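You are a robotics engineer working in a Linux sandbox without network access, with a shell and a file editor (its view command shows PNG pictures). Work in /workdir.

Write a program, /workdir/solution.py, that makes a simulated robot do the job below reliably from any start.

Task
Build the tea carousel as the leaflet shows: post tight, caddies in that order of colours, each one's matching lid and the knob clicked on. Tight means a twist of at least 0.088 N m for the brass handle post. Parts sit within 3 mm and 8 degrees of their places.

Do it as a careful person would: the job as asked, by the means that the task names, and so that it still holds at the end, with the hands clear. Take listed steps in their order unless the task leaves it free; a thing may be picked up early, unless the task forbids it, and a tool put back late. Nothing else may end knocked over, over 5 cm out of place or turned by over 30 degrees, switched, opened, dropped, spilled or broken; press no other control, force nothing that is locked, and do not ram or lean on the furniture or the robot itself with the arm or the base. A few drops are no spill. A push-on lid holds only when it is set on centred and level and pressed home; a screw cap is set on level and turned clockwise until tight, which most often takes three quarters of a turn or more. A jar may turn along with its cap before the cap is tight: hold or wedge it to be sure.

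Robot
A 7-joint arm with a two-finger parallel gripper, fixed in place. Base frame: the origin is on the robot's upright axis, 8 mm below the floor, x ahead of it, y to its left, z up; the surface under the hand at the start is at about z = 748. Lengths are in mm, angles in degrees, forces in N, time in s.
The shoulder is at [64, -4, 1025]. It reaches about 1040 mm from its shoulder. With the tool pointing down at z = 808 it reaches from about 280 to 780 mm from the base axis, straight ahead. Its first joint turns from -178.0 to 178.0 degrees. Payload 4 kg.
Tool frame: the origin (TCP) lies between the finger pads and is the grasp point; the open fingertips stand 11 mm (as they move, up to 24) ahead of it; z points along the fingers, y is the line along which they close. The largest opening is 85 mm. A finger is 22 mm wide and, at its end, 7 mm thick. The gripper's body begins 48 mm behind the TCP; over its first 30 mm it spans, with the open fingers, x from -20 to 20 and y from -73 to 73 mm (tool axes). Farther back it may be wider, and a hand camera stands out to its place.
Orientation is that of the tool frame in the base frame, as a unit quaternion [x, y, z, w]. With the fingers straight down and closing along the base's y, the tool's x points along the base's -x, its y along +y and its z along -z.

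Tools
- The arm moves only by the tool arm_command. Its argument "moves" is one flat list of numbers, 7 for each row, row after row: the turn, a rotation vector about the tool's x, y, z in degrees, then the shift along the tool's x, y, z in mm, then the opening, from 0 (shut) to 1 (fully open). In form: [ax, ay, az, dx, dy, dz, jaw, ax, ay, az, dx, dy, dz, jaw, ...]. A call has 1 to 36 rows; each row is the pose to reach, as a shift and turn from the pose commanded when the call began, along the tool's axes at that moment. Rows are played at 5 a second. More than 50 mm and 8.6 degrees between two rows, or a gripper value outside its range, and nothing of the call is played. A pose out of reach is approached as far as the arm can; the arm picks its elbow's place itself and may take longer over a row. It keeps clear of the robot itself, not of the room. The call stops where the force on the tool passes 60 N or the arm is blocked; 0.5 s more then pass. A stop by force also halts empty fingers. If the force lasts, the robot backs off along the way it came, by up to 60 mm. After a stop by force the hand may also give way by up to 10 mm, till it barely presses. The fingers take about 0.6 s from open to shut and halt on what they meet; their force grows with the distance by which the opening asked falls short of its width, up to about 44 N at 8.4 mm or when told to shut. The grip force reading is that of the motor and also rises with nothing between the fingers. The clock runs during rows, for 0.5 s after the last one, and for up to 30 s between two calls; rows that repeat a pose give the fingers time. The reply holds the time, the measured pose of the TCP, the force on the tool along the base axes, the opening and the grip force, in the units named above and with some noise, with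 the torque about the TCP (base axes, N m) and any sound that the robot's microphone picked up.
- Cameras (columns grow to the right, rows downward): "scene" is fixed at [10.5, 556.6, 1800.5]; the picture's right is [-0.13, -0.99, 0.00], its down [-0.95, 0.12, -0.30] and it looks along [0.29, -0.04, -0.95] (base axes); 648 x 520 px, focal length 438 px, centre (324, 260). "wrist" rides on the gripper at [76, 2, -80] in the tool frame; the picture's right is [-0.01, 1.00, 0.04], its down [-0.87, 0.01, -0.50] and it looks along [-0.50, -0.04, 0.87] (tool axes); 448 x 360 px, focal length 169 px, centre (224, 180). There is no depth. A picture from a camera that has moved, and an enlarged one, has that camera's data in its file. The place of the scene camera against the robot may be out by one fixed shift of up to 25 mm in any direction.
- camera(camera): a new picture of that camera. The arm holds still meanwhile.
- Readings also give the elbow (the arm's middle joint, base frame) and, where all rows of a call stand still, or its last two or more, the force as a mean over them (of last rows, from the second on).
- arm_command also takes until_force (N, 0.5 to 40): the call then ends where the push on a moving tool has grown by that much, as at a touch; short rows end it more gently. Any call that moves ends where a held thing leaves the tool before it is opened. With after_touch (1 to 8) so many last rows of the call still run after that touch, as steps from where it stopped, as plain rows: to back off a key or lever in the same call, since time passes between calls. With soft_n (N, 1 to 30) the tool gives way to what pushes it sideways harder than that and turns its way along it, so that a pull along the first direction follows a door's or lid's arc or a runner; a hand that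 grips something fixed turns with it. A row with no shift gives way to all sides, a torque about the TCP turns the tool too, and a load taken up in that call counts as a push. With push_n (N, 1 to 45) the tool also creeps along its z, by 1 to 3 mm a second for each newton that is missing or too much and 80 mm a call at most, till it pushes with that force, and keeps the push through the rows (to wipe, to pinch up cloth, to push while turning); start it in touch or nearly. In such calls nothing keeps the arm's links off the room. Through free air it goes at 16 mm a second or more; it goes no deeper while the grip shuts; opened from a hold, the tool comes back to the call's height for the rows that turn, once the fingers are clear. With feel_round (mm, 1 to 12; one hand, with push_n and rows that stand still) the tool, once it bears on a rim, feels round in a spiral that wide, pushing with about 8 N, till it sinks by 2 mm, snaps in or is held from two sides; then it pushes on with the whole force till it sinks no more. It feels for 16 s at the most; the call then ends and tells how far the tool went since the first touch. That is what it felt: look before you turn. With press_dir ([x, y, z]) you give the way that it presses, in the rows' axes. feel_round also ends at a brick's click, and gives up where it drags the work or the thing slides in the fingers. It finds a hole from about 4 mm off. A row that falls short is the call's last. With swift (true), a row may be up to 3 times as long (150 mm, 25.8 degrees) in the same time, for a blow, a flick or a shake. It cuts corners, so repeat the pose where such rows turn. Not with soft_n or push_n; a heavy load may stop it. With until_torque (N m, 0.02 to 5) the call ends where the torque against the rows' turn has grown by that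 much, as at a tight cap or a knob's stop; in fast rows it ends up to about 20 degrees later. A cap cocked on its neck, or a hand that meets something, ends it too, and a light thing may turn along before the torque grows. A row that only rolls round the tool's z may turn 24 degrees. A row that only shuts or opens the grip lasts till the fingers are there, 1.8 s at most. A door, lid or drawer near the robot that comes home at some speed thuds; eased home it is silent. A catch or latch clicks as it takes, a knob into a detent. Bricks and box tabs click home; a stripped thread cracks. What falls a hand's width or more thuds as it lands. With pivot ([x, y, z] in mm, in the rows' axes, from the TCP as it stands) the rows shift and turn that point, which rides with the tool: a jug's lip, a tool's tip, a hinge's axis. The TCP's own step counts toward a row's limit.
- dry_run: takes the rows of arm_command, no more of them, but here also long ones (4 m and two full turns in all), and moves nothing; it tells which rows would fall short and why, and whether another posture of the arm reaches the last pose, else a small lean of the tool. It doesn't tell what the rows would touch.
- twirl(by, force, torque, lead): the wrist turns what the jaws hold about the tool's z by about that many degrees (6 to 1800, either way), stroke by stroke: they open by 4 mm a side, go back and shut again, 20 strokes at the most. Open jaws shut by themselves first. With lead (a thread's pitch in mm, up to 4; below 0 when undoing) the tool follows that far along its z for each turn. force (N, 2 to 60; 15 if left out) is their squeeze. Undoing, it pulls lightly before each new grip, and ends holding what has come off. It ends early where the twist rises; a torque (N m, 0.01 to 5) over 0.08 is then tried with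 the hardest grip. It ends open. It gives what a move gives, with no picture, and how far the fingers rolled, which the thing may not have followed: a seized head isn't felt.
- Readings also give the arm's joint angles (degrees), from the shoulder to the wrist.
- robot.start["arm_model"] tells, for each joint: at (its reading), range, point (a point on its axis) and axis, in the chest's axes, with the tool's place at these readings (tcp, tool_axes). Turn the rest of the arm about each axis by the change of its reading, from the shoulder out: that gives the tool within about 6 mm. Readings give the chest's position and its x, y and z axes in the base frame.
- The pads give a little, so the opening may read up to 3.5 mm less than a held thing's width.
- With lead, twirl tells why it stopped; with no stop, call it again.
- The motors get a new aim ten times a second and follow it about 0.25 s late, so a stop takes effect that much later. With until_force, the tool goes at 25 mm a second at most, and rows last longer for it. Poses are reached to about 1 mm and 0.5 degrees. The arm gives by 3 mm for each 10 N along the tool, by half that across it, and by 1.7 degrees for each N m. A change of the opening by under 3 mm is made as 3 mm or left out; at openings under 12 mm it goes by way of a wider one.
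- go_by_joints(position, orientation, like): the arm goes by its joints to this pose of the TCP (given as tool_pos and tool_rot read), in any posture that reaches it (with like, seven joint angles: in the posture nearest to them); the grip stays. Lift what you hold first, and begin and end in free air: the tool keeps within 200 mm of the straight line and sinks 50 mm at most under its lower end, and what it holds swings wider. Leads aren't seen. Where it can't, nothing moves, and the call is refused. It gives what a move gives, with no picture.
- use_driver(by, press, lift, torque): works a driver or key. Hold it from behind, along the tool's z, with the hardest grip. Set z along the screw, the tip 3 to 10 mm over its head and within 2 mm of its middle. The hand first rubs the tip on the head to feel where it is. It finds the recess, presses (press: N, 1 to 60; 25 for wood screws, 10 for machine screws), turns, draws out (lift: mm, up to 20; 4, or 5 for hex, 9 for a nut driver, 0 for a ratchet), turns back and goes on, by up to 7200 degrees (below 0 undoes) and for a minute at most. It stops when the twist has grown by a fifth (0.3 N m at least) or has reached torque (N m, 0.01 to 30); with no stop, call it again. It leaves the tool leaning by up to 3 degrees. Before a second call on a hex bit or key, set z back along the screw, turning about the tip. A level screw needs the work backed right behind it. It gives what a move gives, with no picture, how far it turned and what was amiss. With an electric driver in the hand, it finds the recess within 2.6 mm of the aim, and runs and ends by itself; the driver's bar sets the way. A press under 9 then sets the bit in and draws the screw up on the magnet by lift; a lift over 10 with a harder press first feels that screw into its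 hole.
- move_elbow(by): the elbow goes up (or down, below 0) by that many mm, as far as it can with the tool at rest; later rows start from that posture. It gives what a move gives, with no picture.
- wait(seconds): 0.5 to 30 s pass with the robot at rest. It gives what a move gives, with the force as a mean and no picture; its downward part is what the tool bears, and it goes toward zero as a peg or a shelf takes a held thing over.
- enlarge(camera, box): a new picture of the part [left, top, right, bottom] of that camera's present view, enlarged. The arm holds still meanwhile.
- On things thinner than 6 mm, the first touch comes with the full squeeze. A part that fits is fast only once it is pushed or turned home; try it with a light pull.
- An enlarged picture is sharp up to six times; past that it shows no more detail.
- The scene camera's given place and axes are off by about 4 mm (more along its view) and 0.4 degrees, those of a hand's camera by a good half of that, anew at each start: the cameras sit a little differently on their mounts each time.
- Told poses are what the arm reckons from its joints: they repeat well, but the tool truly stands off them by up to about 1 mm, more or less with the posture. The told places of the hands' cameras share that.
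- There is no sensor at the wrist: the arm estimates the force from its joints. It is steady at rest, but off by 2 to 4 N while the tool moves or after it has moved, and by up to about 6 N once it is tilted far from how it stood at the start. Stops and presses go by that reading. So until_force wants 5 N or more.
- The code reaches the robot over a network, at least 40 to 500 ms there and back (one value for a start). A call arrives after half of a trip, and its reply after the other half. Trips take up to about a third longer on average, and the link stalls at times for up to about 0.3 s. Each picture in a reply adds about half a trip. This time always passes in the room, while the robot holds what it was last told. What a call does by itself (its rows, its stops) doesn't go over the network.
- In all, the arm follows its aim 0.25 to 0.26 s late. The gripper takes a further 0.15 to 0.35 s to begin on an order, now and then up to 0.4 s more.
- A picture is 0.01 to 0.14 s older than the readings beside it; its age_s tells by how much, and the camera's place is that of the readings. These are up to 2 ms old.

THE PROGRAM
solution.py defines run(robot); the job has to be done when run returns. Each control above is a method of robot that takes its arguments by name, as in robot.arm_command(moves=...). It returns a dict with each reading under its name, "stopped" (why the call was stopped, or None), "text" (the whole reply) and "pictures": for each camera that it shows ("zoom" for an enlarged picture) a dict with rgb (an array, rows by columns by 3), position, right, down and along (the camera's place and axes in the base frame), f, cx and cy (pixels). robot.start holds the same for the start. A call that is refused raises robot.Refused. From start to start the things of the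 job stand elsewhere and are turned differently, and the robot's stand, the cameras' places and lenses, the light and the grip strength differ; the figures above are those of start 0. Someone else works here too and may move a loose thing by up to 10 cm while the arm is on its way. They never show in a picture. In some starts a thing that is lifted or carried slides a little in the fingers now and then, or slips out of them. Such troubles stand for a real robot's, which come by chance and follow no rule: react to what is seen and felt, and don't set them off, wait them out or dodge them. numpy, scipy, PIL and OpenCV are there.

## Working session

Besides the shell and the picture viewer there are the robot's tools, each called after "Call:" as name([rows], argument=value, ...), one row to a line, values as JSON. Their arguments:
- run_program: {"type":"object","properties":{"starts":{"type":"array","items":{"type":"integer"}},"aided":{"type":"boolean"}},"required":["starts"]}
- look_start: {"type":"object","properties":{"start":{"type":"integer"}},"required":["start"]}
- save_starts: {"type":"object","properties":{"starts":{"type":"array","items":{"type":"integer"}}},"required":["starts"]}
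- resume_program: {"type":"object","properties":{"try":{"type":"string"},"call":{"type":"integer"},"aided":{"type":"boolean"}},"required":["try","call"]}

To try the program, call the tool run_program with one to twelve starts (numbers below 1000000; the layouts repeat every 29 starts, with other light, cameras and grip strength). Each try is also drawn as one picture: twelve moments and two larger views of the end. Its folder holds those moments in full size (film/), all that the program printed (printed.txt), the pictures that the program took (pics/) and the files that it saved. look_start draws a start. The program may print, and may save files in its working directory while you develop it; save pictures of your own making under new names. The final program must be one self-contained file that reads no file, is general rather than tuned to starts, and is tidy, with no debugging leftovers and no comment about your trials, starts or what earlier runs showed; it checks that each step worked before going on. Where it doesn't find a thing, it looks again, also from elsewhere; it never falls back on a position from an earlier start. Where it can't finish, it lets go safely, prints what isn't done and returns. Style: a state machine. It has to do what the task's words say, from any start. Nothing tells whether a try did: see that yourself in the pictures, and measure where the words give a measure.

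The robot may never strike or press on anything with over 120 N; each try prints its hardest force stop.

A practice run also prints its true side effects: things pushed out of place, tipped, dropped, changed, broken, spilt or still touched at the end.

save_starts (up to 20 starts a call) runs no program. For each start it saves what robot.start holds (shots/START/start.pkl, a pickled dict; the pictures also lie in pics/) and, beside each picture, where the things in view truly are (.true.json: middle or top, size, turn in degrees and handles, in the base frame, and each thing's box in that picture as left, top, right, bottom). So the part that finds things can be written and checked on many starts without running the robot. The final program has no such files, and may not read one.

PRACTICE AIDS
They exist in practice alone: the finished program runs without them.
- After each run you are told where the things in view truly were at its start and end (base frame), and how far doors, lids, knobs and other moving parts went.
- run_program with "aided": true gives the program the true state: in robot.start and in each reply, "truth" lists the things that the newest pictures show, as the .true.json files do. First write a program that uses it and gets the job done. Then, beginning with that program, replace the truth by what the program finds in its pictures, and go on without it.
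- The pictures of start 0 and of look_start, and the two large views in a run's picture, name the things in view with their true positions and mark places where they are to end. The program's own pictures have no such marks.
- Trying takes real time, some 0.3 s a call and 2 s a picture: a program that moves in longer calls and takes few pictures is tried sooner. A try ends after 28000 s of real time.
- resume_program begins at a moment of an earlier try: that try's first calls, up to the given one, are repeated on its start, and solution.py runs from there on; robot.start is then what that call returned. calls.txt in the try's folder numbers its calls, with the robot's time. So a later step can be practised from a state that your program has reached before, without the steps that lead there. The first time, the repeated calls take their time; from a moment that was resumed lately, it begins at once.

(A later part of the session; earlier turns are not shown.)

Call:
run_program(starts=[0,1,2,4,6,7], aided=true)

```text
start 0: the program ran to its end; ended at 1759 s after 742 calls; force stops 0; side effects: none; picture: runs/015_start0/film.png
truly, at the start (base frame, mm): marble carousel foot middle [368.0, 583.0, 797.0], turned -176.0 degrees; steel bearing middle [19.0, 633.0, 761.0], turned 129.0 degrees; wooden turntable middle [153.0, 723.0, 778.0], turned 165.0 degrees; red tea caddy middle [671.0, 335.0, 776.0], turned -25.0 degrees; yellow tea caddy middle [258.0, 384.0, 785.0], turned 28.0 degrees; green tea caddy middle [482.0, 267.0, 785.0], turned 81.0 degrees; blue tea caddy middle [536.0, 324.0, 785.0], turned -169.0 degrees; white tea caddy middle [445.0, 149.0, 776.0], turned -165.0 degrees; black tea caddy middle [494.0, 522.0, 785.0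], turned 54.0 degrees; brass handle post middle [72.0, 581.0, 768.0], turned 57.0 degrees; wooden knob middle [146.0, 520.0, 771.0], turned 82.0 degrees; red caddy lid middle [403.0, 326.0, 764.0], turned -16.0 degrees; yellow caddy lid middle [175.0, 433.0, 764.0], turned 35.0 degrees; green caddy lid middle [284.0, 307.0, 764.0], turned 60.0 degrees; blue caddy lid middle [417.0, 465.0, 764.0], turned 115.0 degrees; white caddy lid middle [327.0, 300.0, 764.0], turned 21.0 degrees
truly, at the end (base frame, mm): wooden turntable middle [366.0, 590.0, 804.0], turned 38.0 degrees; red tea caddy middle [375.0, 532.0, 819.0], turned 90.0 degrees; yellow tea caddy middle [420.0, 568.0, 819.0], turned -30.0 degrees; green tea caddy middle [413.0, 626.0, 819.0], turned 31.0 degrees; blue tea caddy middle [358.0, 648.0, 819.0], turned -89.0 degrees; white tea caddy middle [312.0, 612.0, 819.0], turned 180.0 degrees; black tea caddy middle [320.0, 554.0, 819.0], turned 61.0 degrees; brass handle post middle [366.0, 590.0, 863.0], turned -172.0 degrees; wooden knob middle [366.0, 590.0, 906.0], turned 83.0 degrees; red caddy lid middle [375.0, 532.0, 845.0], turned 25.0 degrees; yellow caddy lid middle [420.0, 568.0, 845.0], turned -30.0 degrees; green caddy lid middle [413.0, 626.0, 845.0], turned -63.0 degrees; blue caddy lid middle [417.0, 465.0, 764.0], turned 115.0 degrees; white caddy lid middle [312.0, 612.0, 846.0], turned 136.0 degrees; black caddy lid middle [320.0, 554.0, 845.0], turned -16.0 degrees; tea carousel board middle [288.0, 522.0, 752.0], turned -46.0 degrees
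Colours, clockwise from above: green, yellow, red, black, white, blue
Setback in PICK (bearing): stopped in row 6: the held thing left the tool; the commanded pose is now the measured one
Setback in RECOVER (bearing): the bearing slipped out of the fingers
Setback in PUT_ASIDE (post): stopped in row 6: the held thing left the tool; the commanded pose is now the measured one
Setback in PUT_ASIDE (post): stopped in row 5: the held thing left the tool; the commanded pose is now the measured one
The post took a twist of 0.32 N m.
Setback in MOUNT (knob): stopped in row 4: the held thing left the tool; the commanded pose is now the measured one
Setback in MOUNT (white lid): the white lid has shifted in the fingers
Not done: white lid, blue lid

start 1: the program ran to its end; ended at 1195 s after 620 calls; force stops 0; side effects: none; picture: runs/015_start1/film.png
truly, at the start (base frame, mm): marble carousel foot middle [558.0, 206.0, 803.0], turned -87.0 degrees; steel bearing middle [432.0, 581.0, 753.0], turned 100.0 degrees; wooden turntable middle [623.0, 419.0, 780.0], turned -55.0 degrees; red tea caddy middle [675.0, -31.0, 789.0], turned -8.0 degrees; yellow tea caddy middle [625.0, -189.0, 780.0], turned -97.0 degrees; green tea caddy middle [672.0, 200.0, 789.0], turned 96.0 degrees; blue tea caddy middle [394.0, -58.0, 789.0], turned -80.0 degrees; white tea caddy middle [714.0, -97.0, 785.0], turned 84.0 degrees; black tea caddy middle [671.0, 76.0, 789.0], turned -119.0 degrees; brass handle post middle [388.0, 456.0, 767.0], turned 82.0 degrees; wooden knob middle [416.0, 280.0, 774.0], turned 87.0 degrees; red caddy lid middle [424.0, -206.0, 757.0], turned -88.0 degrees; yellow caddy lid middle [512.0, 71.0, 765.0], turned -170.0 degrees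; green caddy lid middle [412.0, -131.0, 765.0], turned 72.0 degrees; blue caddy lid middle [416.0, 155.0, 765.0], turned -61.0 degrees; white caddy lid middle [426.0, 62.0, 765.0], turned 148.0 degrees
truly, at the end (base frame, mm): wooden turntable middle [562.0, 203.0, 810.0], turned -157.0 degrees; red tea caddy middle [554.0, 138.0, 827.0], turned 121.0 degrees; yellow tea caddy middle [615.0, 164.0, 827.0], turned 92.0 degrees; green tea caddy middle [623.0, 228.0, 827.0], turned -121.0 degrees; blue tea caddy middle [571.0, 268.0, 827.0], turned -75.0 degrees; white tea caddy middle [510.0, 242.0, 827.0], turned 2.0 degrees; black tea caddy middle [502.0, 178.0, 827.0], turned 144.0 degrees; brass handle post middle [562.0, 203.0, 876.0], turned 80.0 degrees; wooden knob middle [562.0, 203.0, 925.0], turned -45.0 degrees; red caddy lid middle [554.0, 138.0, 856.0], turned 130.0 degrees; yellow caddy lid middle [615.0, 164.0, 856.0], turned -117.0 degrees; green caddy lid middle [623.0, 228.0, 856.0], turned 52.0 degrees; blue caddy lid middle [571.0, 268.0, 856.0], turned 54.0 degrees; white caddy lid middle [510.0, 242.0, 856.0], turned -176.0 degrees; black caddy lid middle [502.0, 178.0, 856.0], turned -35.0 degrees; tea carousel board middle [547.0, 190.0, 753.0], turned -91.0 degrees
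Colours, clockwise from above: green, yellow, red, black, white, blue
The post took a twist of 0.38 N m.
Setback in PICK (white lid): stopped in row 6: the held thing left the tool; the commanded pose is now the measured one
Setback in RECOVER (white lid): the white lid slipped out of the fingers
The carousel is built.

start 2: the program ran to its end; ended at 1061 s after 440 calls; force stops 0; side effects: none; picture: runs/015_start2/film.png
truly, at the start (base frame, mm): marble carousel foot middle [299.0, 637.0, 782.0], turned -89.0 degrees; steel bearing middle [-17.0, 707.0, 745.0], turned -137.0 degrees; wooden turntable middle [162.0, 757.0, 762.0], turned 124.0 degrees; blue tea caddy middle [504.0, 465.0, 769.0], turned -20.0 degrees; yellow tea caddy middle [385.0, 471.0, 769.0], turned 25.0 degrees; green tea caddy middle [468.0, 213.0, 761.0], turned 104.0 degrees; red tea caddy middle [603.0, 361.0, 761.0], turned 62.0 degrees; white tea caddy middle [256.0, 403.0, 769.0], turned -178.0 degrees; black tea caddy middle [103.0, 610.0, 769.0], turned -167.0 degrees; brass handle post middle [88.0, 546.0, 751.0], turned 79.0 degrees; wooden knob middle [-4.0, 651.0, 756.0], turned -75.0 degrees; blue caddy lid middle [291.0, 460.0, 749.0], turned 157.0 degrees; yellow caddy lid middle [297.0, 336.0, 749.0], turned 146.0 degrees; green caddy lid middle [359.0, 260.0, 749.0], turned 165.0 degrees; red caddy lid middle [416.0, 330.0, 749.0], turned -147.0 degrees; white caddy lid middle [329.0, 419.0, 749.0], turned -17.0 degrees
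truly, at the end (base frame, mm): wooden turntable middle [299.0, 639.0, 788.0], turned -8.0 degrees; blue tea caddy middle [335.0, 685.0, 803.0], turned 43.0 degrees; yellow tea caddy middle [278.0, 694.0, 803.0], turned 146.0 degrees; green tea caddy middle [242.0, 649.0, 803.0], turned 134.0 degrees; red tea caddy middle [263.0, 594.0, 803.0], turned -157.0 degrees; white tea caddy middle [322.0, 586.0, 803.0], turned -61.0 degrees; black tea caddy middle [357.0, 630.0, 803.0], turned -179.0 degrees; brass handle post middle [298.0, 639.0, 848.0], turned -165.0 degrees; wooden knob middle [298.0, 639.0, 891.0], turned -65.0 degrees; blue caddy lid middle [291.0, 460.0, 749.0], turned 157.0 degrees; yellow caddy lid middle [297.0, 337.0, 749.0], turned 146.0 degrees; green caddy lid middle [242.0, 648.0, 831.0], turned -118.0 degrees; red caddy lid middle [416.0, 331.0, 749.0], turned -147.0 degrees; white caddy lid middle [329.0, 419.0, 749.0], turned -17.0 degrees; black caddy lid middle [191.0, 441.0, 749.0], turned 160.0 degrees; tea carousel board middle [250.0, 584.0, 737.0], turned -50.0 degrees
Colours, clockwise from above: green, yellow, blue, black, white, red
The post took a twist of 0.55 N m.
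Setback in MOUNT (green lid): the green lid has shifted in the fingers
Setback in RECOVER (green lid): there is no place for the green lid as it sits in the fingers
Setback in RECOVER (green lid): there is no place for the green lid as it sits in the fingers
Setback in RECOVER (green lid): there is no place for the green lid as it sits in the fingers
Setback in RECOVER (green lid): there is no place for the green lid as it sits in the fingers
Setback in RECOVER (green lid): there is no place for the green lid as it sits in the fingers
Not done: green lid, yellow lid, blue lid, black lid, white lid, red lid

start 4: the program ran to its end; ended at 1816 s after 764 calls; force stops 0; side effects: none; picture: runs/015_start4/film.png
truly, at the start (base frame, mm): marble carousel foot middle [610.0, 368.0, 794.0], turned -12.0 degrees; steel bearing middle [355.0, 673.0, 753.0], turned -122.0 degrees; wooden turntable middle [553.0, 563.0, 772.0], turned 163.0 degrees; green tea caddy middle [528.0, 243.0, 780.0], turned -46.0 degrees; yellow tea caddy middle [670.0, 54.0, 780.0], turned -126.0 degrees; red tea caddy middle [602.0, 179.0, 780.0], turned -103.0 degrees; blue tea caddy middle [541.0, 128.0, 780.0], turned 98.0 degrees; white tea caddy middle [404.0, 266.0, 780.0], turned 28.0 degrees; black tea caddy middle [619.0, 248.0, 780.0], turned -132.0 degrees; brass handle post middle [331.0, 475.0, 757.0], turned -166.0 degrees; wooden knob middle [394.0, 475.0, 765.0], turned -17.0 degrees; green caddy lid middle [376.0, 330.0, 757.0], turned 68.0 degrees; yellow caddy lid middle [420.0, 33.0, 757.0], turned -117.0 degrees; red caddy lid middle [682.0, 8.0, 753.0], turned 13.0 degrees; blue caddy lid middle [391.0, -50.0, 748.0], turned -84.0 degrees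; white caddy lid middle [547.0, -45.0, 748.0], turned -48.0 degrees
truly, at the end (base frame, mm): wooden turntable middle [613.0, 370.0, 801.0], turned 68.0 degrees; green tea caddy middle [653.0, 321.0, 817.0], turned 136.0 degrees; yellow tea caddy middle [677.0, 379.0, 817.0], turned 94.0 degrees; red tea caddy middle [637.0, 429.0, 817.0], turned 180.0 degrees; blue tea caddy middle [572.0, 420.0, 817.0], turned -120.0 degrees; white tea caddy middle [550.0, 361.0, 817.0], turned 76.0 degrees; black tea caddy middle [590.0, 310.0, 817.0], turned 44.0 degrees; brass handle post middle [612.0, 371.0, 866.0], turned 52.0 degrees; wooden knob middle [612.0, 371.0, 913.0], turned -36.0 degrees; green caddy lid middle [653.0, 321.0, 846.0], turned 64.0 degrees; yellow caddy lid middle [677.0, 379.0, 846.0], turned 109.0 degrees; red caddy lid middle [637.0, 429.0, 846.0], turned 98.0 degrees; blue caddy lid middle [572.0, 420.0, 846.0], turned 139.0 degrees; white caddy lid middle [550.0, 361.0, 846.0], turned 65.0 degrees; black caddy lid middle [590.0, 310.0, 846.0], turned -32.0 degrees; tea carousel board middle [510.0, 351.0, 745.0], turned -88.0 degrees
Colours, clockwise from above: red, yellow, green, black, white, blue
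The post took a twist of 0.46 N m.
Setback in PICK (blue caddy): the blue caddy is not where it was expected
Setback in MOUNT (blue lid): the blue caddy is not where it was expected
The carousel is built.

start 6: the program ran to its end; ended at 2005 s after 823 calls; force stops 1, the hardest at 80 N; side effects: none; picture: runs/015_start6/film.png
truly, at the start (base frame, mm): marble carousel foot middle [286.0, 619.0, 784.0], turned -149.0 degrees; steel bearing middle [12.0, 737.0, 748.0], turned 105.0 degrees; wooden turntable middle [204.0, 806.0, 765.0], turned -155.0 degrees; green tea caddy middle [563.0, 272.0, 764.0], turned 33.0 degrees; yellow tea caddy middle [611.0, 478.0, 772.0], turned -80.0 degrees; red tea caddy middle [636.0, 421.0, 772.0], turned 48.0 degrees; blue tea caddy middle [508.0, 558.0, 772.0], turned 121.0 degrees; white tea caddy middle [484.0, 460.0, 772.0], turned 67.0 degrees; black tea caddy middle [436.0, 495.0, 772.0], turned 50.0 degrees; brass handle post middle [330.0, 481.0, 755.0], turned 140.0 degrees; wooden knob middle [291.0, 438.0, 759.0], turned -96.0 degrees; green caddy lid middle [379.0, 299.0, 751.0], turned 32.0 degrees; yellow caddy lid middle [466.0, 283.0, 751.0], turned -15.0 degrees; red caddy lid middle [431.0, 694.0, 751.0], turned -110.0 degrees; blue caddy lid middle [219.0, 510.0, 751.0], turned -56.0 degrees; white caddy lid middle [516.0, 364.0, 751.0], turned -28.0 degrees
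truly, at the end (base frame, mm): wooden turntable middle [287.0, 620.0, 791.0], turned -145.0 degrees; yellow tea caddy middle [335.0, 654.0, 806.0], turned 59.0 degrees; red tea caddy middle [282.0, 678.0, 806.0], turned -127.0 degrees; blue tea caddy middle [234.0, 644.0, 806.0], turned 102.0 degrees; white tea caddy middle [241.0, 586.0, 806.0], turned -93.0 degrees; black tea caddy middle [293.0, 563.0, 806.0], turned -32.0 degrees; brass handle post middle [287.0, 620.0, 850.0], turned -122.0 degrees; wooden knob middle [287.0, 620.0, 893.0], turned 144.0 degrees; green caddy lid middle [340.0, 597.0, 832.0], turned 135.0 degrees; yellow caddy lid middle [335.0, 654.0, 832.0], turned 163.0 degrees; red caddy lid middle [282.0, 678.0, 832.0], turned 136.0 degrees; blue caddy lid middle [234.0, 644.0, 832.0], turned 29.0 degrees; white caddy lid middle [241.0, 586.0, 832.0], turned 165.0 degrees; black caddy lid middle [293.0, 563.0, 832.0], turned -129.0 degrees; tea carousel board middle [315.0, 590.0, 740.0], turned -49.0 degrees; tea carousel leaflet middle [539.0, 823.0, 868.0], turned -60.0 degrees
Colours, clockwise from above: red, yellow, green, black, white, blue
The post took a twist of 0.74 N m.
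Setback in SEARCH (green caddy): the arm fell short of its aim
Setback in PRESS (red lid): stopped in row 6: the force on the tool passed its limit at 80 N (the readings are from after the stop); the commanded pose is now the measured one
The carousel is built.

start 7: the program ran to its end; ended at 1463 s after 627 calls; force stops 1, the hardest at 64 N; side effects: none; picture: runs/015_start7/film.png
truly, at the start (base frame, mm): marble carousel foot middle [213.0, 552.0, 792.0], turned -27.0 degrees; steel bearing middle [-117.0, 649.0, 751.0], turned 111.0 degrees; wooden turntable middle [74.0, 686.0, 771.0], turned 9.0 degrees; red tea caddy middle [378.0, 615.0, 762.0], turned -41.0 degrees; yellow tea caddy middle [297.0, 444.0, 779.0], turned 142.0 degrees; green tea caddy middle [281.0, 628.0, 779.0], turned -131.0 degrees; blue tea caddy middle [484.0, 281.0, 770.0], turned -24.0 degrees; white tea caddy middle [562.0, 334.0, 770.0], turned -127.0 degrees; black tea caddy middle [434.0, 491.0, 779.0], turned 57.0 degrees; brass handle post middle [152.0, 432.0, 761.0], turned 91.0 degrees; wooden knob middle [39.0, 543.0, 765.0], turned 31.0 degrees; red caddy lid middle [228.0, 324.0, 757.0], turned -180.0 degrees; yellow caddy lid middle [248.0, 409.0, 757.0], turned 103.0 degrees; green caddy lid middle [419.0, 178.0, 748.0], turned -142.0 degrees; blue caddy lid middle [361.0, 411.0, 757.0], turned -55.0 degrees; white caddy lid middle [544.0, 438.0, 756.0], turned 50.0 degrees
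truly, at the end (base frame, mm): wooden turntable middle [213.0, 550.0, 798.0], turned -49.0 degrees; red tea caddy middle [271.0, 554.0, 820.0], turned -27.0 degrees; yellow tea caddy middle [229.0, 600.0, 820.0], turned -133.0 degrees; green tea caddy middle [173.0, 596.0, 814.0], turned 63.0 degrees; blue tea caddy middle [154.0, 538.0, 814.0], turned 19.0 degrees; white tea caddy middle [194.0, 493.0, 814.0], turned -86.0 degrees; black tea caddy middle [253.0, 503.0, 814.0], turned -43.0 degrees; brass handle post middle [213.0, 550.0, 861.0], turned 74.0 degrees; wooden knob middle [213.0, 550.0, 906.0], turned -11.0 degrees; red caddy lid middle [228.0, 324.0, 757.0], turned -180.0 degrees; yellow caddy lid middle [222.0, 588.0, 846.0], turned -153.0 degrees; green caddy lid middle [173.0, 596.0, 842.0], turned -40.0 degrees; blue caddy lid middle [360.0, 412.0, 757.0], turned -55.0 degrees; white caddy lid middle [545.0, 438.0, 755.0], turned 50.0 degrees
Colours, clockwise from above: green, yellow, red, black, white, blue
The post took a twist of 0.43 N m.
Setback in PICK (green caddy): the green caddy is not where it was expected
Setback in PRESS (yellow lid): stopped in row 14: the force on the tool passed its limit at 64 N (the readings are from after the stop); the commanded pose is now the measured one
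Setback in CHECK (yellow lid): the yellow lid does not sit in its place
Not done: yellow lid, red lid, black lid, white lid, blue lid
```

```bash
cd /workdir
tmp/say 015_start7 | grep -A40 'PICK yellow caddy' | head -42 | cut -c1-120; tmp/say 015_start7 | grep -A60 'PICK green lid' | cut -c1-120
```

```text
PICK yellow caddy n 331 t 806.9 real 1157
plan 2.3 (((0.0),0),0,56)
refit 333 yellow caddy [297.0,443.2,750.2] t0.3 q0.66 e285 d [-0.3,0.2,0.0] |[0.2,-0.8,0.8] t0
refit 337 yellow caddy [297.2,443.8,775.6] t0.3 q0.68 e249 d [-0.1,0.5,0.4] |[0.3,-1.1,1.2] t0
MOUNT yellow caddy n 337 t 823.3 real 1176
refit 339 yellow caddy [185.4,600.8,817.0] t0.5 q0.67 e245 d [0.0,0.1,0.0] |[0.4,-1.4,0.7] t1
refit 339 turntable [214.2,546.6,777.6] t0.1 q0.53 e399 d [0.6,-0.2,0.3] |[1.1,-1.4,1.3] t0
CHECK yellow caddy n 346 t 844.9 real 1202
follow 348 turntable [213.1,546.6,777.3] t0.0 q0.55 e957 d [-0.5,-0.3,0.0] spin -0.3 |[0.1,-1.4,1.0] t0
refit 349 yellow caddy [185.3,601.0,785.3] t0.7 q0.52 e53 d [-0.1,-0.2,0.1] |[0.2,-1.7,0.9] t0
CHOOSE yellow caddy n 349 t 851.0 real 1208
PICK red caddy n 349 t 851.0 real 1208
plan inf None
plan inf None
plan 1.6 (((-97.5),0),7,56)
plan 3.7 (((-37.5),0),52,56)
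refit 351 red caddy [359.3,591.8,762.9] t90.0 q0.55 e212 d [-0.0,-0.1,-0.2] |[0.8,-0.9,0.9] t90
refit 356 red caddy [358.9,592.0,787.3] t89.0 q0.54 e176 d [0.1,0.3,-0.5] |[0.5,-0.8,0.8] t90
PUT_ASIDE red caddy n 356 t 870.0 real 1224
id 364 g0.54 t90 -> red caddy [71.8,601.0,769.8] t89.4 q0.57 e230 d 1.8 |[1.4,-0.5,-0.9] t90
id 366 g0.57 t89 -> red caddy [71.4,600.4,771.0] t90.4 q0.58 e207 d 1.0 |[0.9,-1.0,-0.2] t90
CHOOSE red caddy n 366 t 898.0 real 1257
PICK red caddy n 366 t 898.0 real 1257
plan inf None
plan 3.8 (((-37.5),0),53,56)
plan 2.2 (((0.0),0),0,56)
refit 368 red caddy [70.9,600.3,771.8] t89.9 q0.68 e289 d [-0.5,-0.0,0.8] |[0.5,-1.1,0.8] t90
refit 373 red caddy [72.3,599.4,797.6] t89.4 q0.59 e114 d [0.6,-0.3,0.4] |[1.6,-1.5,1.9] t90
PUT_ASIDE red caddy n 373 t 919.3 real 1280
id 380 g0.59 t0 -> red caddy [45.2,585.1,750.2] t0.3 q0.68 e307 d 1.6 |[0.4,-0.9,0.8] t0
CHOOSE red caddy n 380 t 942.1 real 1308
PICK red caddy n 380 t 942.1 real 1308
plan 2.2 (((0.0),0),0,56)
refit 382 red caddy [45.5,584.9,750.1] t0.3 q0.67 e297 d [0.3,-0.1,-0.1] |[0.5,-0.9,0.8] t0
refit 387 red caddy [45.4,584.9,774.9] t0.4 q0.63 e217 d [-0.7,0.4,-0.1] |[0.5,-0.9,0.5] t0
MOUNT red caddy n 387 t 959.8 real 1328
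refit 389 red caddy [246.0,597.8,816.9] t0.7 q0.67 e242 d [-0.4,-0.2,0.2] |[1.4,-1.2,1.5] t0
refit 389 turntable [213.8,546.8,777.7] t0.1 q0.57 e202 d [0.7,0.2,0.4] |[0.8,-1.2,1.4] t0
CHECK red caddy n 397 t 984.0 real 1361
follow 399 turntable [214.0,546.8,776.7] t0.0 q0.58 e942 d [0.9,0.2,-0.6] spin 0.4 |[1.0,-1.2,0.5] t0
refit 400 red caddy [246.9,598.5,784.5] t0.2 q0.66 e147 d [-0.2,0.2,-0.2] |[0.9,-1.4,0.1] t0
PICK green lid n 464 t 1150.8 real 1574
plan 3.9 (((0.0),0),0,58)
refit 466 green lid [418.5,176.6,740.6] t0.3 q0.69 e162 d [-0.1,-1.2,0.1] |[-0.5,-1.4,0.3] t0
refit 471 green lid [419.1,176.5,767.0] t0.2 q0.69 e129 d [0.4,-0.4,0.6] |[-1.0,-1.5,0.6] t0
MOUNT green lid n 471 t 1171.0 real 1589
refit 474 green lid [173.6,591.9,862.7] t0.2 q0.57 e93 d [-0.2,0.3,0.6] |[0.6,-1.1,1.3] t0
refit 474 green caddy [174.0,591.7,785.1] t0.1 q0.57 e160 d [0.5,-0.2,0.5] |[1.0,-1.3,0.7] t0
CHECK green lid n 481 t 1192.8 real 1621
follow 483 turntable [214.3,546.4,776.6] t0.0 q0.54 e610 d [-0.4,-0.3,-0.1] spin -0.1 |[1.3,-1.6,0.3] t0
refit 484 green lid [174.4,591.5,835.4] t0.5 q0.50 e93 d [1.3,-0.1,1.5] |[1.4,-1.4,0.0] t0
PRESS green lid n 484 t 1197.4 real 1627
follow 497 turntable [214.4,545.9,776.7] t0.0 q0.54 e619 d [0.1,-0.5,0.1] spin -1.8 |[1.4,-2.1,0.4] t0
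CHOOSE green lid n 497 t 1223.5 real 1672
PICK yellow lid n 497 t 1223.5 real 1672
plan 4.2 (((0.0),0),1,58)
plan 1.8 (((0.0),0),1,58)
plan 4.0 (((0.0),0),0,58)
refit 500 yellow lid [248.1,408.5,750.4] t0.4 q0.73 e179 d [-0.3,0.5,-0.1] |[0.2,-0.5,1.0] t0
refit 505 yellow lid [248.2,408.8,775.2] t0.3 q0.72 e139 d [-0.0,-0.3,0.5] |[0.2,-0.2,1.9] t0
MOUNT yellow lid n 505 t 1247.5 real 1693
refit 507 yellow lid [235.5,603.4,862.8] t0.3 q0.66 e121 d [0.1,0.1,0.2] |[0.5,-0.6,1.5] t0
refit 507 yellow caddy [233.6,604.6,785.3] t0.3 q0.55 e146 d [-1.1,0.9,0.7] |[0.5,-1.4,0.9] t0
CHECK yellow lid n 515 t 1269.0 real 1723
follow 517 turntable [213.3,546.2,776.9] t0.0 q0.50 e557 d [-1.1,0.3,0.2] spin 0.2 |[0.3,-1.8,0.6] t0
refit 518 yellow lid [233.5,605.1,835.9] t0.2 q0.58 e122 d [0.1,1.0,1.8] |[0.5,-0.9,0.6] t0
PRESS yellow lid n 518 t 1274.2 real 1729
SETBACK PRESS yellow lid stopped in row 14: the force on the tool passed its limit at 64 N (the readings are from after 
RECOVER yellow lid n 519 t 1279.6 real 1738
follow 523 turntable [213.6,548.1,777.3] t0.0 q0.40 e341 d [0.3,1.8,0.5] spin -0.2 |[0.6,-1.9,1.0] t0
SEARCH yellow lid n 523 t 1288.2 real 1747
CHOOSE yellow lid n 536 t 1306.7 real 1764
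CHECK yellow lid n 536 t 1306.7 real 1764
follow 538 turntable [213.8,548.3,776.8] t0.0 q0.45 e425 d [0.2,0.3,-0.5] spin 0.0 |[0.8,-1.7,0.5] t0
refit 539 FAILED yellow lid
refit 541 FAILED yellow lid
refit 543 FAILED yellow lid
SETBACK CHECK yellow lid the yellow lid does not sit in its place
RECOVER yellow lid n 543 t 1324.7 real 1779
follow 547 turntable [214.3,548.2,777.1] t0.0 q0.45 e420 d [0.5,-0.1,0.3] spin -0.0 |[1.3,-1.8,0.8] t0
SEARCH yellow lid n 547 t 1334.0 real 1787
CHOOSE yellow lid n 559 t 1349.4 real 1804
SEARCH yellow lid n 559 t 1349.4 real 1804
CHOOSE yellow lid n 592 t 1403.9 real 1848
SEARCH yellow lid n 592 t 1403.9 real 1848
CHOOSE yellow lid n 624 t 1457.5 real 1896
RETIRE yellow lid n 624 t 1457.5 real 1896
END real 1899
```

View /workdir/runs/015_start7/film.png

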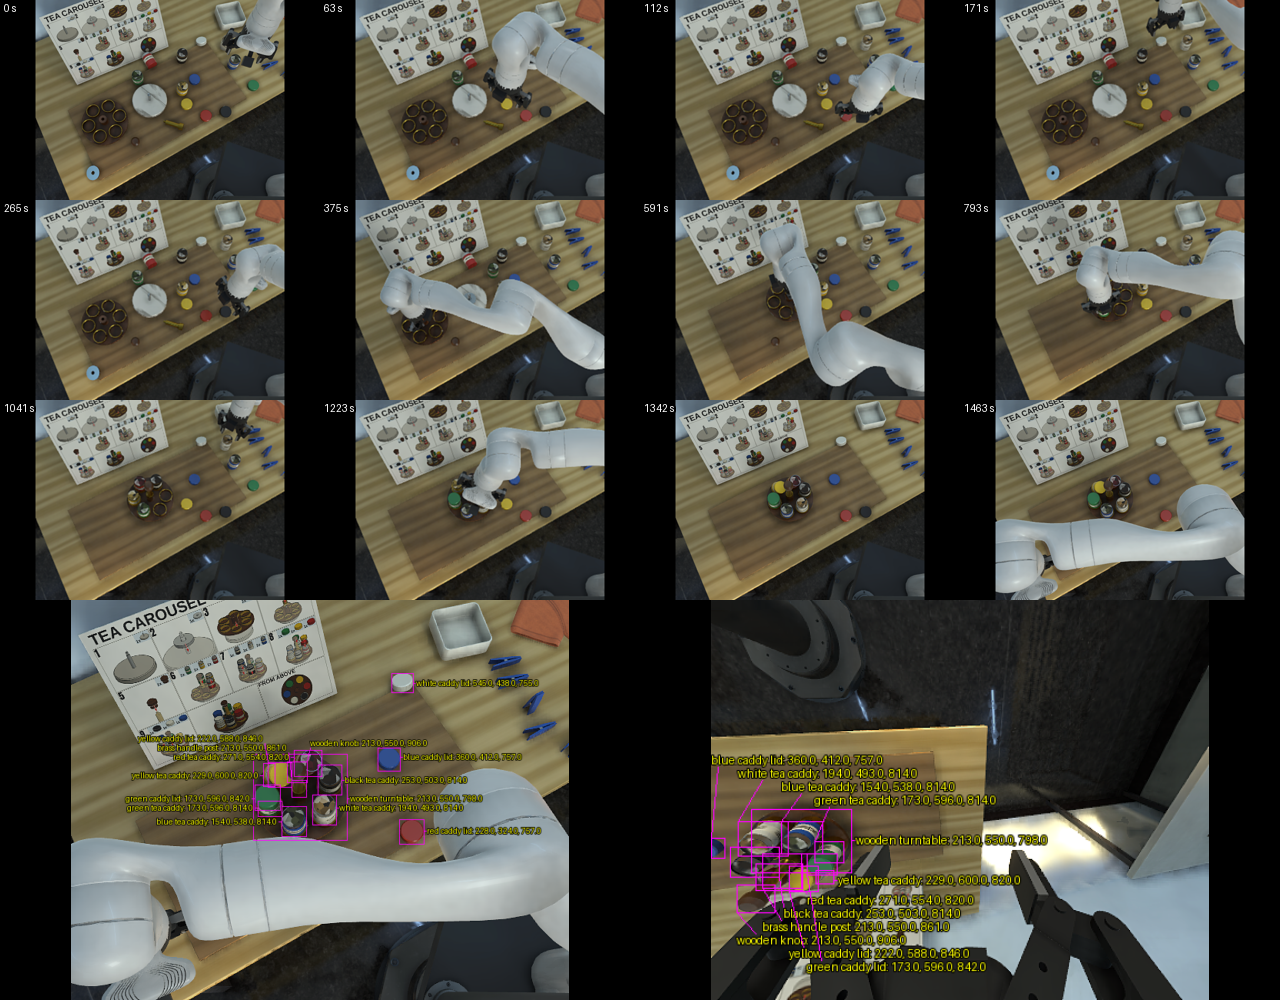

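```bash
cd /workdir && tmp/calls 015_start7 475 496 150; echo; tmp/calls 015_start7 514 521 170; echo; grep -n "passed its limit" runs/015_start6/log.txt | head -1 | cut -c1-20; tmp/say 015_start6 'PRESS red lid'
```

```text
475 m3} t 1181.7 p [174.8,592.1,875.1] F [1.52,1.83,-0.39] Mz 0.09 w 44.8 38.5 q [61,54,-41,64,34,73,33] 
476 m3} t 1183.1 p [173.5,591.6,872.9] F [1.5,1.28,-0.19] Mz 0.09 w 44.8 38.3 q [61,55,-41,64,34,73,33] 
477 m3} t 1184.5 p [174.5,592.0,870.0] F [1.0,1.45,0.57] Mz 0.15 w 44.8 38.3 q [61,55,-41,64,34,72,33] 
478 m3} t 1185.8 p [174.7,591.4,868.3] F [1.17,2.34,1.14] Mz 0.19 w 44.8 38.7 q [61,55,-41,65,35,72,32] 
479 m10,uf7.0} t 1188.6 p [174.2,592.1,857.9] F [-0.5,1.91,6.6] Mz 0.19 w 44.8 38.7 q [61,56,-41,65,35,71,32] 
480 m3} t 1190.8 p [174.3,592.0,858.1] F [-0.01,2.47,0.86] Mz 0.15 w 50.9 0.1 q [61,56,-41,65,35,71,33] 
481 m6} t 1192.8 p [174.5,591.7,880.0] F [1.44,1.55,-0.2] Mz -0.03 w 50.9 0.1 q [61,54,-41,63,34,74,33] 
482 m14} t 1197.4 p [182.1,499.2,972.6] F [1.16,1.39,-0.85] Mz 0.22 w 84.8 0.0 q [40,36,-60,91,39,62,71] 
485 m10} t 1202.2 p [172.9,591.8,893.2] F [0.66,1.17,-0.34] Mz 0.1 w 0.0 31.3 q [60,54,-46,62,36,76,53] 
486 m3} t 1203.6 p [172.9,591.8,893.2] F [0.62,0.9,-0.31] Mz 0.09 w 0.0 31.7 q [60,54,-46,62,36,76,53] 
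487 m14,uf7.0} t 1207.0 p [172.8,592.6,874.3] F [0.4,0.3,1.6] Mz 0.07 w 0.0 29.0 q [60,56,-45,63,37,74,53] ["stopped in row 13: FORCE; the commanded p
488 m6,uf7.0} t 1208.7 p [172.4,593.3,874.5] F [0.6,0.0,2.0] Mz 0.03 w 0.0 29.2 q [60,56,-45,63,37,74,53] ["stopped in row 5: FORCE; the commanded pos
489 m3} t 1210.1 p [172.0,593.5,873.9] F [0.68,-0.26,4.97] Mz 0.04 w 0.0 28.6 q [61,56,-45,63,37,74,53] 
490 m3} t 1211.5 p [172.0,593.7,873.6] F [0.69,-0.52,9.21] Mz 0.06 w 0.0 28.9 q [61,56,-44,64,37,74,53] 
491 m3} t 1212.9 p [172.1,594.6,873.5] F [0.69,-1.75,13.27] Mz 0.05 w 0.0 28.9 q [61,56,-44,64,37,74,53] 
492 m3} t 1214.3 p [172.4,595.1,873.1] F [0.81,-2.46,16.07] Mz 0.05 w 0.0 28.8 q [61,56,-44,63,37,74,53] 
493 m3} t 1215.7 p [172.2,594.9,871.9] F [0.95,-2.4,19.37] Mz 0.02 w 0.0 28.8 q [61,56,-44,64,38,74,52] [heard: snap]
494 m7} t 1217.8 p [172.0,593.2,878.0] F [1.2,0.78,-0.89] Mz 0.14 w 0.0 31.1 q [61,55,-44,63,37,75,53] 
495 m4} t 1219.4 p [173.4,591.9,893.3] F [1.36,1.28,-0.35] Mz 0.04 w 0.0 31.5 q [60,54,-45,62,36,76,54] 
496 m12} t 1223.5 p [181.8,498.3,972.0] F [0.58,0.46,-0.67] Mz 0.16 w 85.1 0.0 q [41,35,-58,91,38,61,71] 

514 m3} t 1267.0 p [233.3,605.4,859.9] F [0.17,0.89,-0.1] Mz 0.08 w 51.2 0.1 q [68,54,-13,58,12,70,-40] 
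515 m6} t 1269.0 p [233.2,604.3,880.0] F [0.18,1.39,-1.15] Mz -0.08 w 51.2 0.0 q [69,52,-13,56,11,72,-40] 
516 m17} t 1274.2 p [228.8,508.3,977.2] F [1.55,2.1,-0.15] Mz 0.21 w 85.1 0.0 q [72,26,1,88,-1,55,-101] 
519 m18} t 1279.6 p [231.0,585.8,947.5] F [0.6,0.8,2.0] Mz 0.15 w 0.0 0.0 q [67,46,-15,58,11,76,-37] [stops so far: 1,the hardest at 64 N,stopped in row 14: the force on 
520 m3} t 1281.4 p [231.0,585.9,948.4] F [0.08,0.67,1.11] Mz 0.16 w 6.1 0.0 q [67,45,-15,58,11,76,-37] [stops so far: 1,the hardest at 64 N]
521 m7} t 1283.5 p [231.3,585.0,984.3] F [1.33,1.08,0.03] Mz -0.09 w 6.1 0.1 q [67,44,-15,54,10,81,-37] [stops so far: 1,the hardest at 64 N]

781:556 arm_c {'move
PRESS red lid n 555 t 1418.3 real 2107
SETBACK PRESS red lid stopped in row 6: the force on the tool passed its limit at 80 N (the readings are from after the stop); the commanded pose is now the measured one
PRESS red lid n 576 t 1452.8 real 2158
```

```bash
cd /workdir && tmp/calls 015_start6 550 558 170; grep -E "^ *(519|556)\b" runs/015_start7/calls.txt | head -1 | cut -c1-1500; ls runs/015_start7 runs/015_start7/film
```

```text
550 m9,uf7.0} t 1410.7 p [231.2,637.2,851.2] F [1.09,-0.95,6.97] Mz 0.07 w 42.9 94.6 q [89,54,18,61,-1,60,-65] 
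551 m3} t 1412.8 p [231.2,637.2,851.3] F [1.55,0.07,2.04] Mz -0.01 w 49.3 0.0 q [89,54,18,61,-1,61,-65] 
552 m6} t 1414.8 p [231.1,637.3,872.2] F [0.9,0.02,2.72] Mz 0.05 w 49.3 0.1 q [89,53,18,59,-1,63,-65] 
553 m10} t 1418.3 p [335.5,578.2,956.9] F [-0.09,-0.49,0.97] Mz 0.06 w 85.1 0.0 q [69,41,11,65,-10,63,-48] 
556 m9} t 1422.0 p [272.2,621.7,930.6] F [0.9,-2.3,6.7] Mz 0.09 w 0.0 77.1 q [77,50,14,50,-10,76,-65] [stops so far: 1,the hardest at 80 N,stopped in row 6: the force on 
557 m3} t 1424.2 p [271.7,621.8,931.2] F [0.82,1.09,3.92] Mz -0.02 w 6.1 0.0 q [77,50,14,50,-10,76,-65] [stops so far: 1,the hardest at 80 N]
558 m7} t 1426.3 p [273.5,619.0,965.1] F [0.67,0.15,2.18] Mz -0.15 w 6.1 0.1 q [76,49,14,46,-10,81,-65] [stops so far: 1,the hardest at 80 N]
519 1279.6 s arm_command
runs/015_start7:
calls.txt
dump.pkl
film
film.png
log.txt
meta.json
pics
printed.txt
solution.py

runs/015_start7/film:
00_0s.png
01_63s.png
02_112s.png
03_171s.png
04_265s.png
05_375s.png
06_591s.png
07_793s.png
08_1041s.png
09_1223s.png
10_1342s.png
11_1463s.png
```

```bash
cd /workdir && tmp/say 015_start2 | grep -A14 'PICK green lid' | head -16 | cut -c1-120; echo; tmp/say 015_start0 | grep -A12 'PICK white lid' | cut -c1-120; echo;  tmp/say 015_start4 | grep -B9 -A3 'SETBACK MOUNT' | cut -c1-120
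```

```text
PICK green lid n 420 t 1009.1 real 1600
plan 4.2 (((0.0),1),0,56)
plan 1.9 (((0.0),1),0,56)
plan 3.9 (((0.0),1),0,56)
refit 422 green lid [359.0,260.4,740.2] t0.5 q0.65 e148 d [0.5,0.1,0.8] |[0.0,0.4,-1.5] t0
refit 427 green lid [358.8,260.6,766.0] t0.5 q0.66 e121 d [-0.1,0.3,0.6] |[-0.1,0.6,-0.8] t0
MOUNT green lid n 427 t 1027.3 real 1619
refit 429 green lid [241.4,648.5,853.6] t0.7 q0.61 e106 d [-0.3,0.5,4.1] |[-0.6,0.4,-0.1] t1
MOUNT green lid n 429 t 1033.1 real 1627
SETBACK MOUNT green lid the green lid has shifted in the fingers
RECOVER green lid n 429 t 1033.1 real 1627
SETBACK RECOVER green lid there is no place for the green lid as it sits in the fingers
RECOVER green lid n 430 t 1035.4 real 1629
SETBACK RECOVER green lid there is no place for the green lid as it sits in the fingers
RECOVER green lid n 431 t 1037.3 real 1631

PICK white lid n 727 t 1716.3 real 2725
plan 4.2 (((0.0),1),0,56)
plan 1.7 (((0.0),1),0,56)
plan 4.1 (((0.0),1),0,56)
refit 729 white lid [326.5,299.9,756.4] t0.1 q0.79 e198 d [-0.3,-0.1,-0.8] |[-0.5,-0.1,-0.3] t0
refit 734 white lid [326.4,300.3,781.3] t0.2 q0.69 e130 d [0.1,0.1,0.4] |[-0.6,0.3,-0.4] t0
MOUNT white lid n 734 t 1738.0 real 2749
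refit 737 white lid [311.5,611.8,867.7] t0.1 q0.66 e120 d [-0.1,0.1,4.4] |[-0.5,-0.2,0.0] t0
MOUNT white lid n 737 t 1746.2 real 2760
SETBACK MOUNT white lid the white lid has shifted in the fingers
RECOVER white lid n 737 t 1746.2 real 2760
RETIRE white lid n 737 t 1746.2 real 2760
END real 2778

PICK blue lid n 679 t 1649.0 real 2644
plan 5.3 (((7.5),1),8,61)
plan 2.0 (((7.5),1),8,61)
plan 5.2 (((-7.5),1),8,61)
refit 682 blue lid [390.3,-50.3,740.0] t0.2 q0.68 e157 d [0.3,-0.3,0.5] |[-0.7,-0.3,0.0] t0
refit 687 blue lid [390.1,-50.6,766.4] t0.2 q0.70 e125 d [-0.4,-0.3,1.0] |[0.1,0.4,0.4] t0
MOUNT blue lid n 687 t 1670.7 real 2662
refit 690 blue lid [569.6,417.9,865.2] t0.2 q0.64 e46 d [0.3,-0.4,-0.0] |[-0.4,-0.1,0.2] t0
refit 690 FAILED blue caddy
SETBACK MOUNT blue lid the blue caddy is not where it was expected
RECOVER blue lid n 690 t 1678.4 real 2672
id 699 g0.64 t0 -> blue lid [372.9,483.4,749.2] t0.3 q0.64 e146 d 0.8 |[-0.1,0.4,0.2] t0
follow 702 turntable [612.6,370.8,777.7] t0.0 q0.55 e588 d [-0.2,-0.2,0.1] spin 0.1 |[-0.4,0.8,-0.6] t0
```

```bash
cd /workdir && for s in 0 1; do for n in $(grep "held thing left" runs/015_start$s/log.txt | grep -v '^#' | cut -d' ' -f1); do tmp/calls 015_start$s $((n-3)) $n 95; echo; done; done; tmp/say 015_start0 | grep -A4 'left the tool' | grep 'id ' | cut -c1-110
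```

```text
71 m18,uf7.0} t 193.9 p [19.0,632.3,778.7] F [-0.7,-0.45,0.87] Mz 0.25 w 62.0 0.0 q [103,60,22,
72 m3} t 195.2 p [19.0,632.4,778.9] F [-0.7,-0.35,0.64] Mz 0.14 w 62.0 0.2 q [103,60,22,61,-21,
73 m3} t 197.6 p [18.9,632.7,778.8] F [-0.26,-0.61,0.36] Mz -0.07 w 48.4 43.1 q [103,60,22,60,-
74 m6} t 199.1 p [19.2,632.8,803.6] F [0.28,-0.12,-0.19] Mz -0.22 w 37.2 0.2 q [104,58,24,60,-2

135 m3} t 326.7 p [76.6,585.2,783.4] F [0.82,-0.72,1.27] Mz 0.2 w 20.0 44.2 q [91,52,5,76,-4,52
136 m6} t 328.8 p [76.3,585.0,809.0] F [-0.02,-0.92,-1.46] Mz -0.09 w 20.0 43.8 q [91,50,5,75,-
138 m28} t 331.1 p [77.4,589.8,863.7] F [1.7,-0.9,0.0] Mz 0.14 w 0.0 35.3 q [89,46,1,70,0,63,-1

166 m3} t 389.8 p [107.5,634.7,783.9] F [1.09,0.62,0.07] Mz 0.26 w 20.0 43.8 q [90,58,9,62,-8,6
167 m6} t 391.7 p [107.2,634.3,808.8] F [0.68,-0.33,-2.1] Mz 0.17 w 20.0 43.7 q [90,56,9,61,-7,
169 m28} t 393.8 p [106.3,634.7,864.8] F [-1.0,-0.7,-0.4] Mz -0.04 w 0.0 35.5 q [89,52,6,58,-5,

315 m3} t 722.8 p [144.3,519.5,788.5] F [-0.32,0.19,0.74] Mz 0.18 w 31.6 43.9 q [53,58,-51,88,5
316 m6} t 724.7 p [144.6,519.7,813.6] F [-2.11,-1.12,0.11] Mz -0.18 w 31.6 43.8 q [53,56,-52,87
318 m13} t 726.5 p [148.8,521.6,872.0] F [0.4,-0.4,0.2] Mz -0.15 w 0.0 35.4 q [51,52,-56,83,44,

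521 m18,uf7.0} t 1029.3 p [426.5,62.5,779.4] F [0.6,-0.47,0.74] Mz -0.04 w 62.3 0.0 q [7,34,-3,
522 m3} t 1030.5 p [426.5,60.9,779.3] F [-1.15,0.61,1.1] Mz -0.05 w 62.3 0.0 q [6,34,-4,120,4,2
523 m3} t 1032.5 p [426.4,60.8,779.4] F [-1.16,0.67,1.3] Mz -0.05 w 48.3 80.5 q [6,34,-4,120,4,
524 m6} t 1034.1 p [426.3,60.7,804.8] F [-3.95,1.6,0.29] Mz -0.17 w 34.6 2.1 q [6,31,-4,119,4,3

id 79 g0.64 t0 -> bearing [18.7,638.6,756.6] t0.2 q0.70 e157 d 5.9 |[-0.3,-0.4,-0.6] t0
id 142 g0.65 t97 -> post [99.1,599.2,773.4] t99.2 q0.21 e-16 d 36.3 |[-36.8,-10.7,-0.6] t95
id 173 g0.68 t96 -> post [123.0,636.1,777.0] t97.6 q0.21 e-16 d 29.8 | nothing
id 322 g0.71 t0 -> knob [141.6,499.5,758.8] t5.8 q0.05 e-63 d 24.9 | nothing
```

```bash
cd /workdir && export OMP_NUM_THREADS=1; tmp/say 015_start4 'refit.*(lid|caddy)' | tail -32 | cut -c1-100 | awk '{printf "%s %s %s %s %s %s; ", $2,$3,$4,$7,$8,$10}'; python3 tmp/dump.py 015_start4 3 690 $(tmp/say 015_start4 'refit.*caddy' | tail -2 | awk '{print $2}'); echo; grep -c feel_round runs/015_start*/log.txt; grep -h "heard" runs/015_start*/log.txt | sed -e 's/.* F \[[^,]*,[^,]*, \([^]]*\)\].*heard: \([a-z, ]*\).*/\2 \1;/' | tr -d '\n'
```

```text
511 yellow caddy q0.57 e153 [-0.1,-0.6,0.5]; 521 yellow lid q0.58 e122 [-0.2,-0.1,2.2]; 547 green lid q0.66 e148 [0.8,0.4,0.4]; 551 green lid q0.69 e129 [0.2,0.3,0.5]; 553 green lid q0.65 e118 [0.1,-0.2,0.2]; 553 green caddy q0.63 e186 [-0.5,0.6,0.3]; 561 green lid q0.63 e141 [-0.6,1.3,0.7]; 589 black lid q0.71 e167 [0.5,0.1,0.6]; 594 black lid q0.67 e125 [0.5,0.0,0.3]; 596 black lid q0.59 e99 [-0.0,0.1,1.4]; 596 black caddy q0.60 e175 [0.3,0.2,0.2]; 606 black lid q0.46 e71 [1.0,0.5,1.4]; 635 white lid q0.74 e180 [0.1,0.1,-0.1]; 640 white lid q0.70 e133 [-0.1,-0.2,0.5]; 642 white lid q0.67 e123 [-0.1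,0.1,1.5]; 642 white caddy q0.50 e124 [0.2,-0.1,0.6]; 652 white lid q0.54 e106 [0.6,0.2,2.5]; 682 blue lid q0.68 e157 [0.3,-0.3,0.5]; 687 blue lid q0.70 e125 [-0.4,-0.3,1.0]; 690 blue lid q0.64 e46 [0.3,-0.4,-0.0]; 690 FAILED blue   ; 716 blue lid q0.71 e169 [-0.6,-0.2,-0.6]; 721 blue lid q0.67 e130 [-0.0,0.5,0.9]; 723 blue lid q0.64 e119 [-0.3,0.2,0.7]; 723 blue caddy q0.63 e176 [0.0,-0.1,0.5]; 734 blue lid q0.55 e110 [0.1,0.1,2.2]; 756 red lid q0.65 e150 [0.2,-0.2,0.1]; 757 yellow lid q0.57 e58 [0.5,-0.4,0.4]; 758 green lid q0.64 e135 [0.9,0.7,-0.2]; 759 black lid q0.63 e139 [0.6,-0.2,0.4]; 760 white lid q0.58 e121 [0.6,-0.3,1.4]; 761 blue lid q0.55 e109 [-0.8,-0.7,0.9]; 
runs/015_start0/log.txt:0
runs/015_start1/log.txt:1
runs/015_start2/log.txt:0
runs/015_start4/log.txt:0
runs/015_start6/log.txt:0
runs/015_start7/log.txt:0
snap 14.72;snap 28.02;snap 21.1;snap 21.98;snap 13.11;snap 3.74;snap 26.99;snap 26.79;snap 29.77;snap 13.8;snap 24.81;snap 14.79;snap 1.9;snap 21.69;snap 26.55;snap 28.3;snap 35.15;snap 41.0;snap 40.69;snap 33.34;snap 3.4;snap 34.87;snap 41.15;snap 31.6;snap 41.9;snap 42.86;snap 36.23;snap 0.2;snap 19.37;
```

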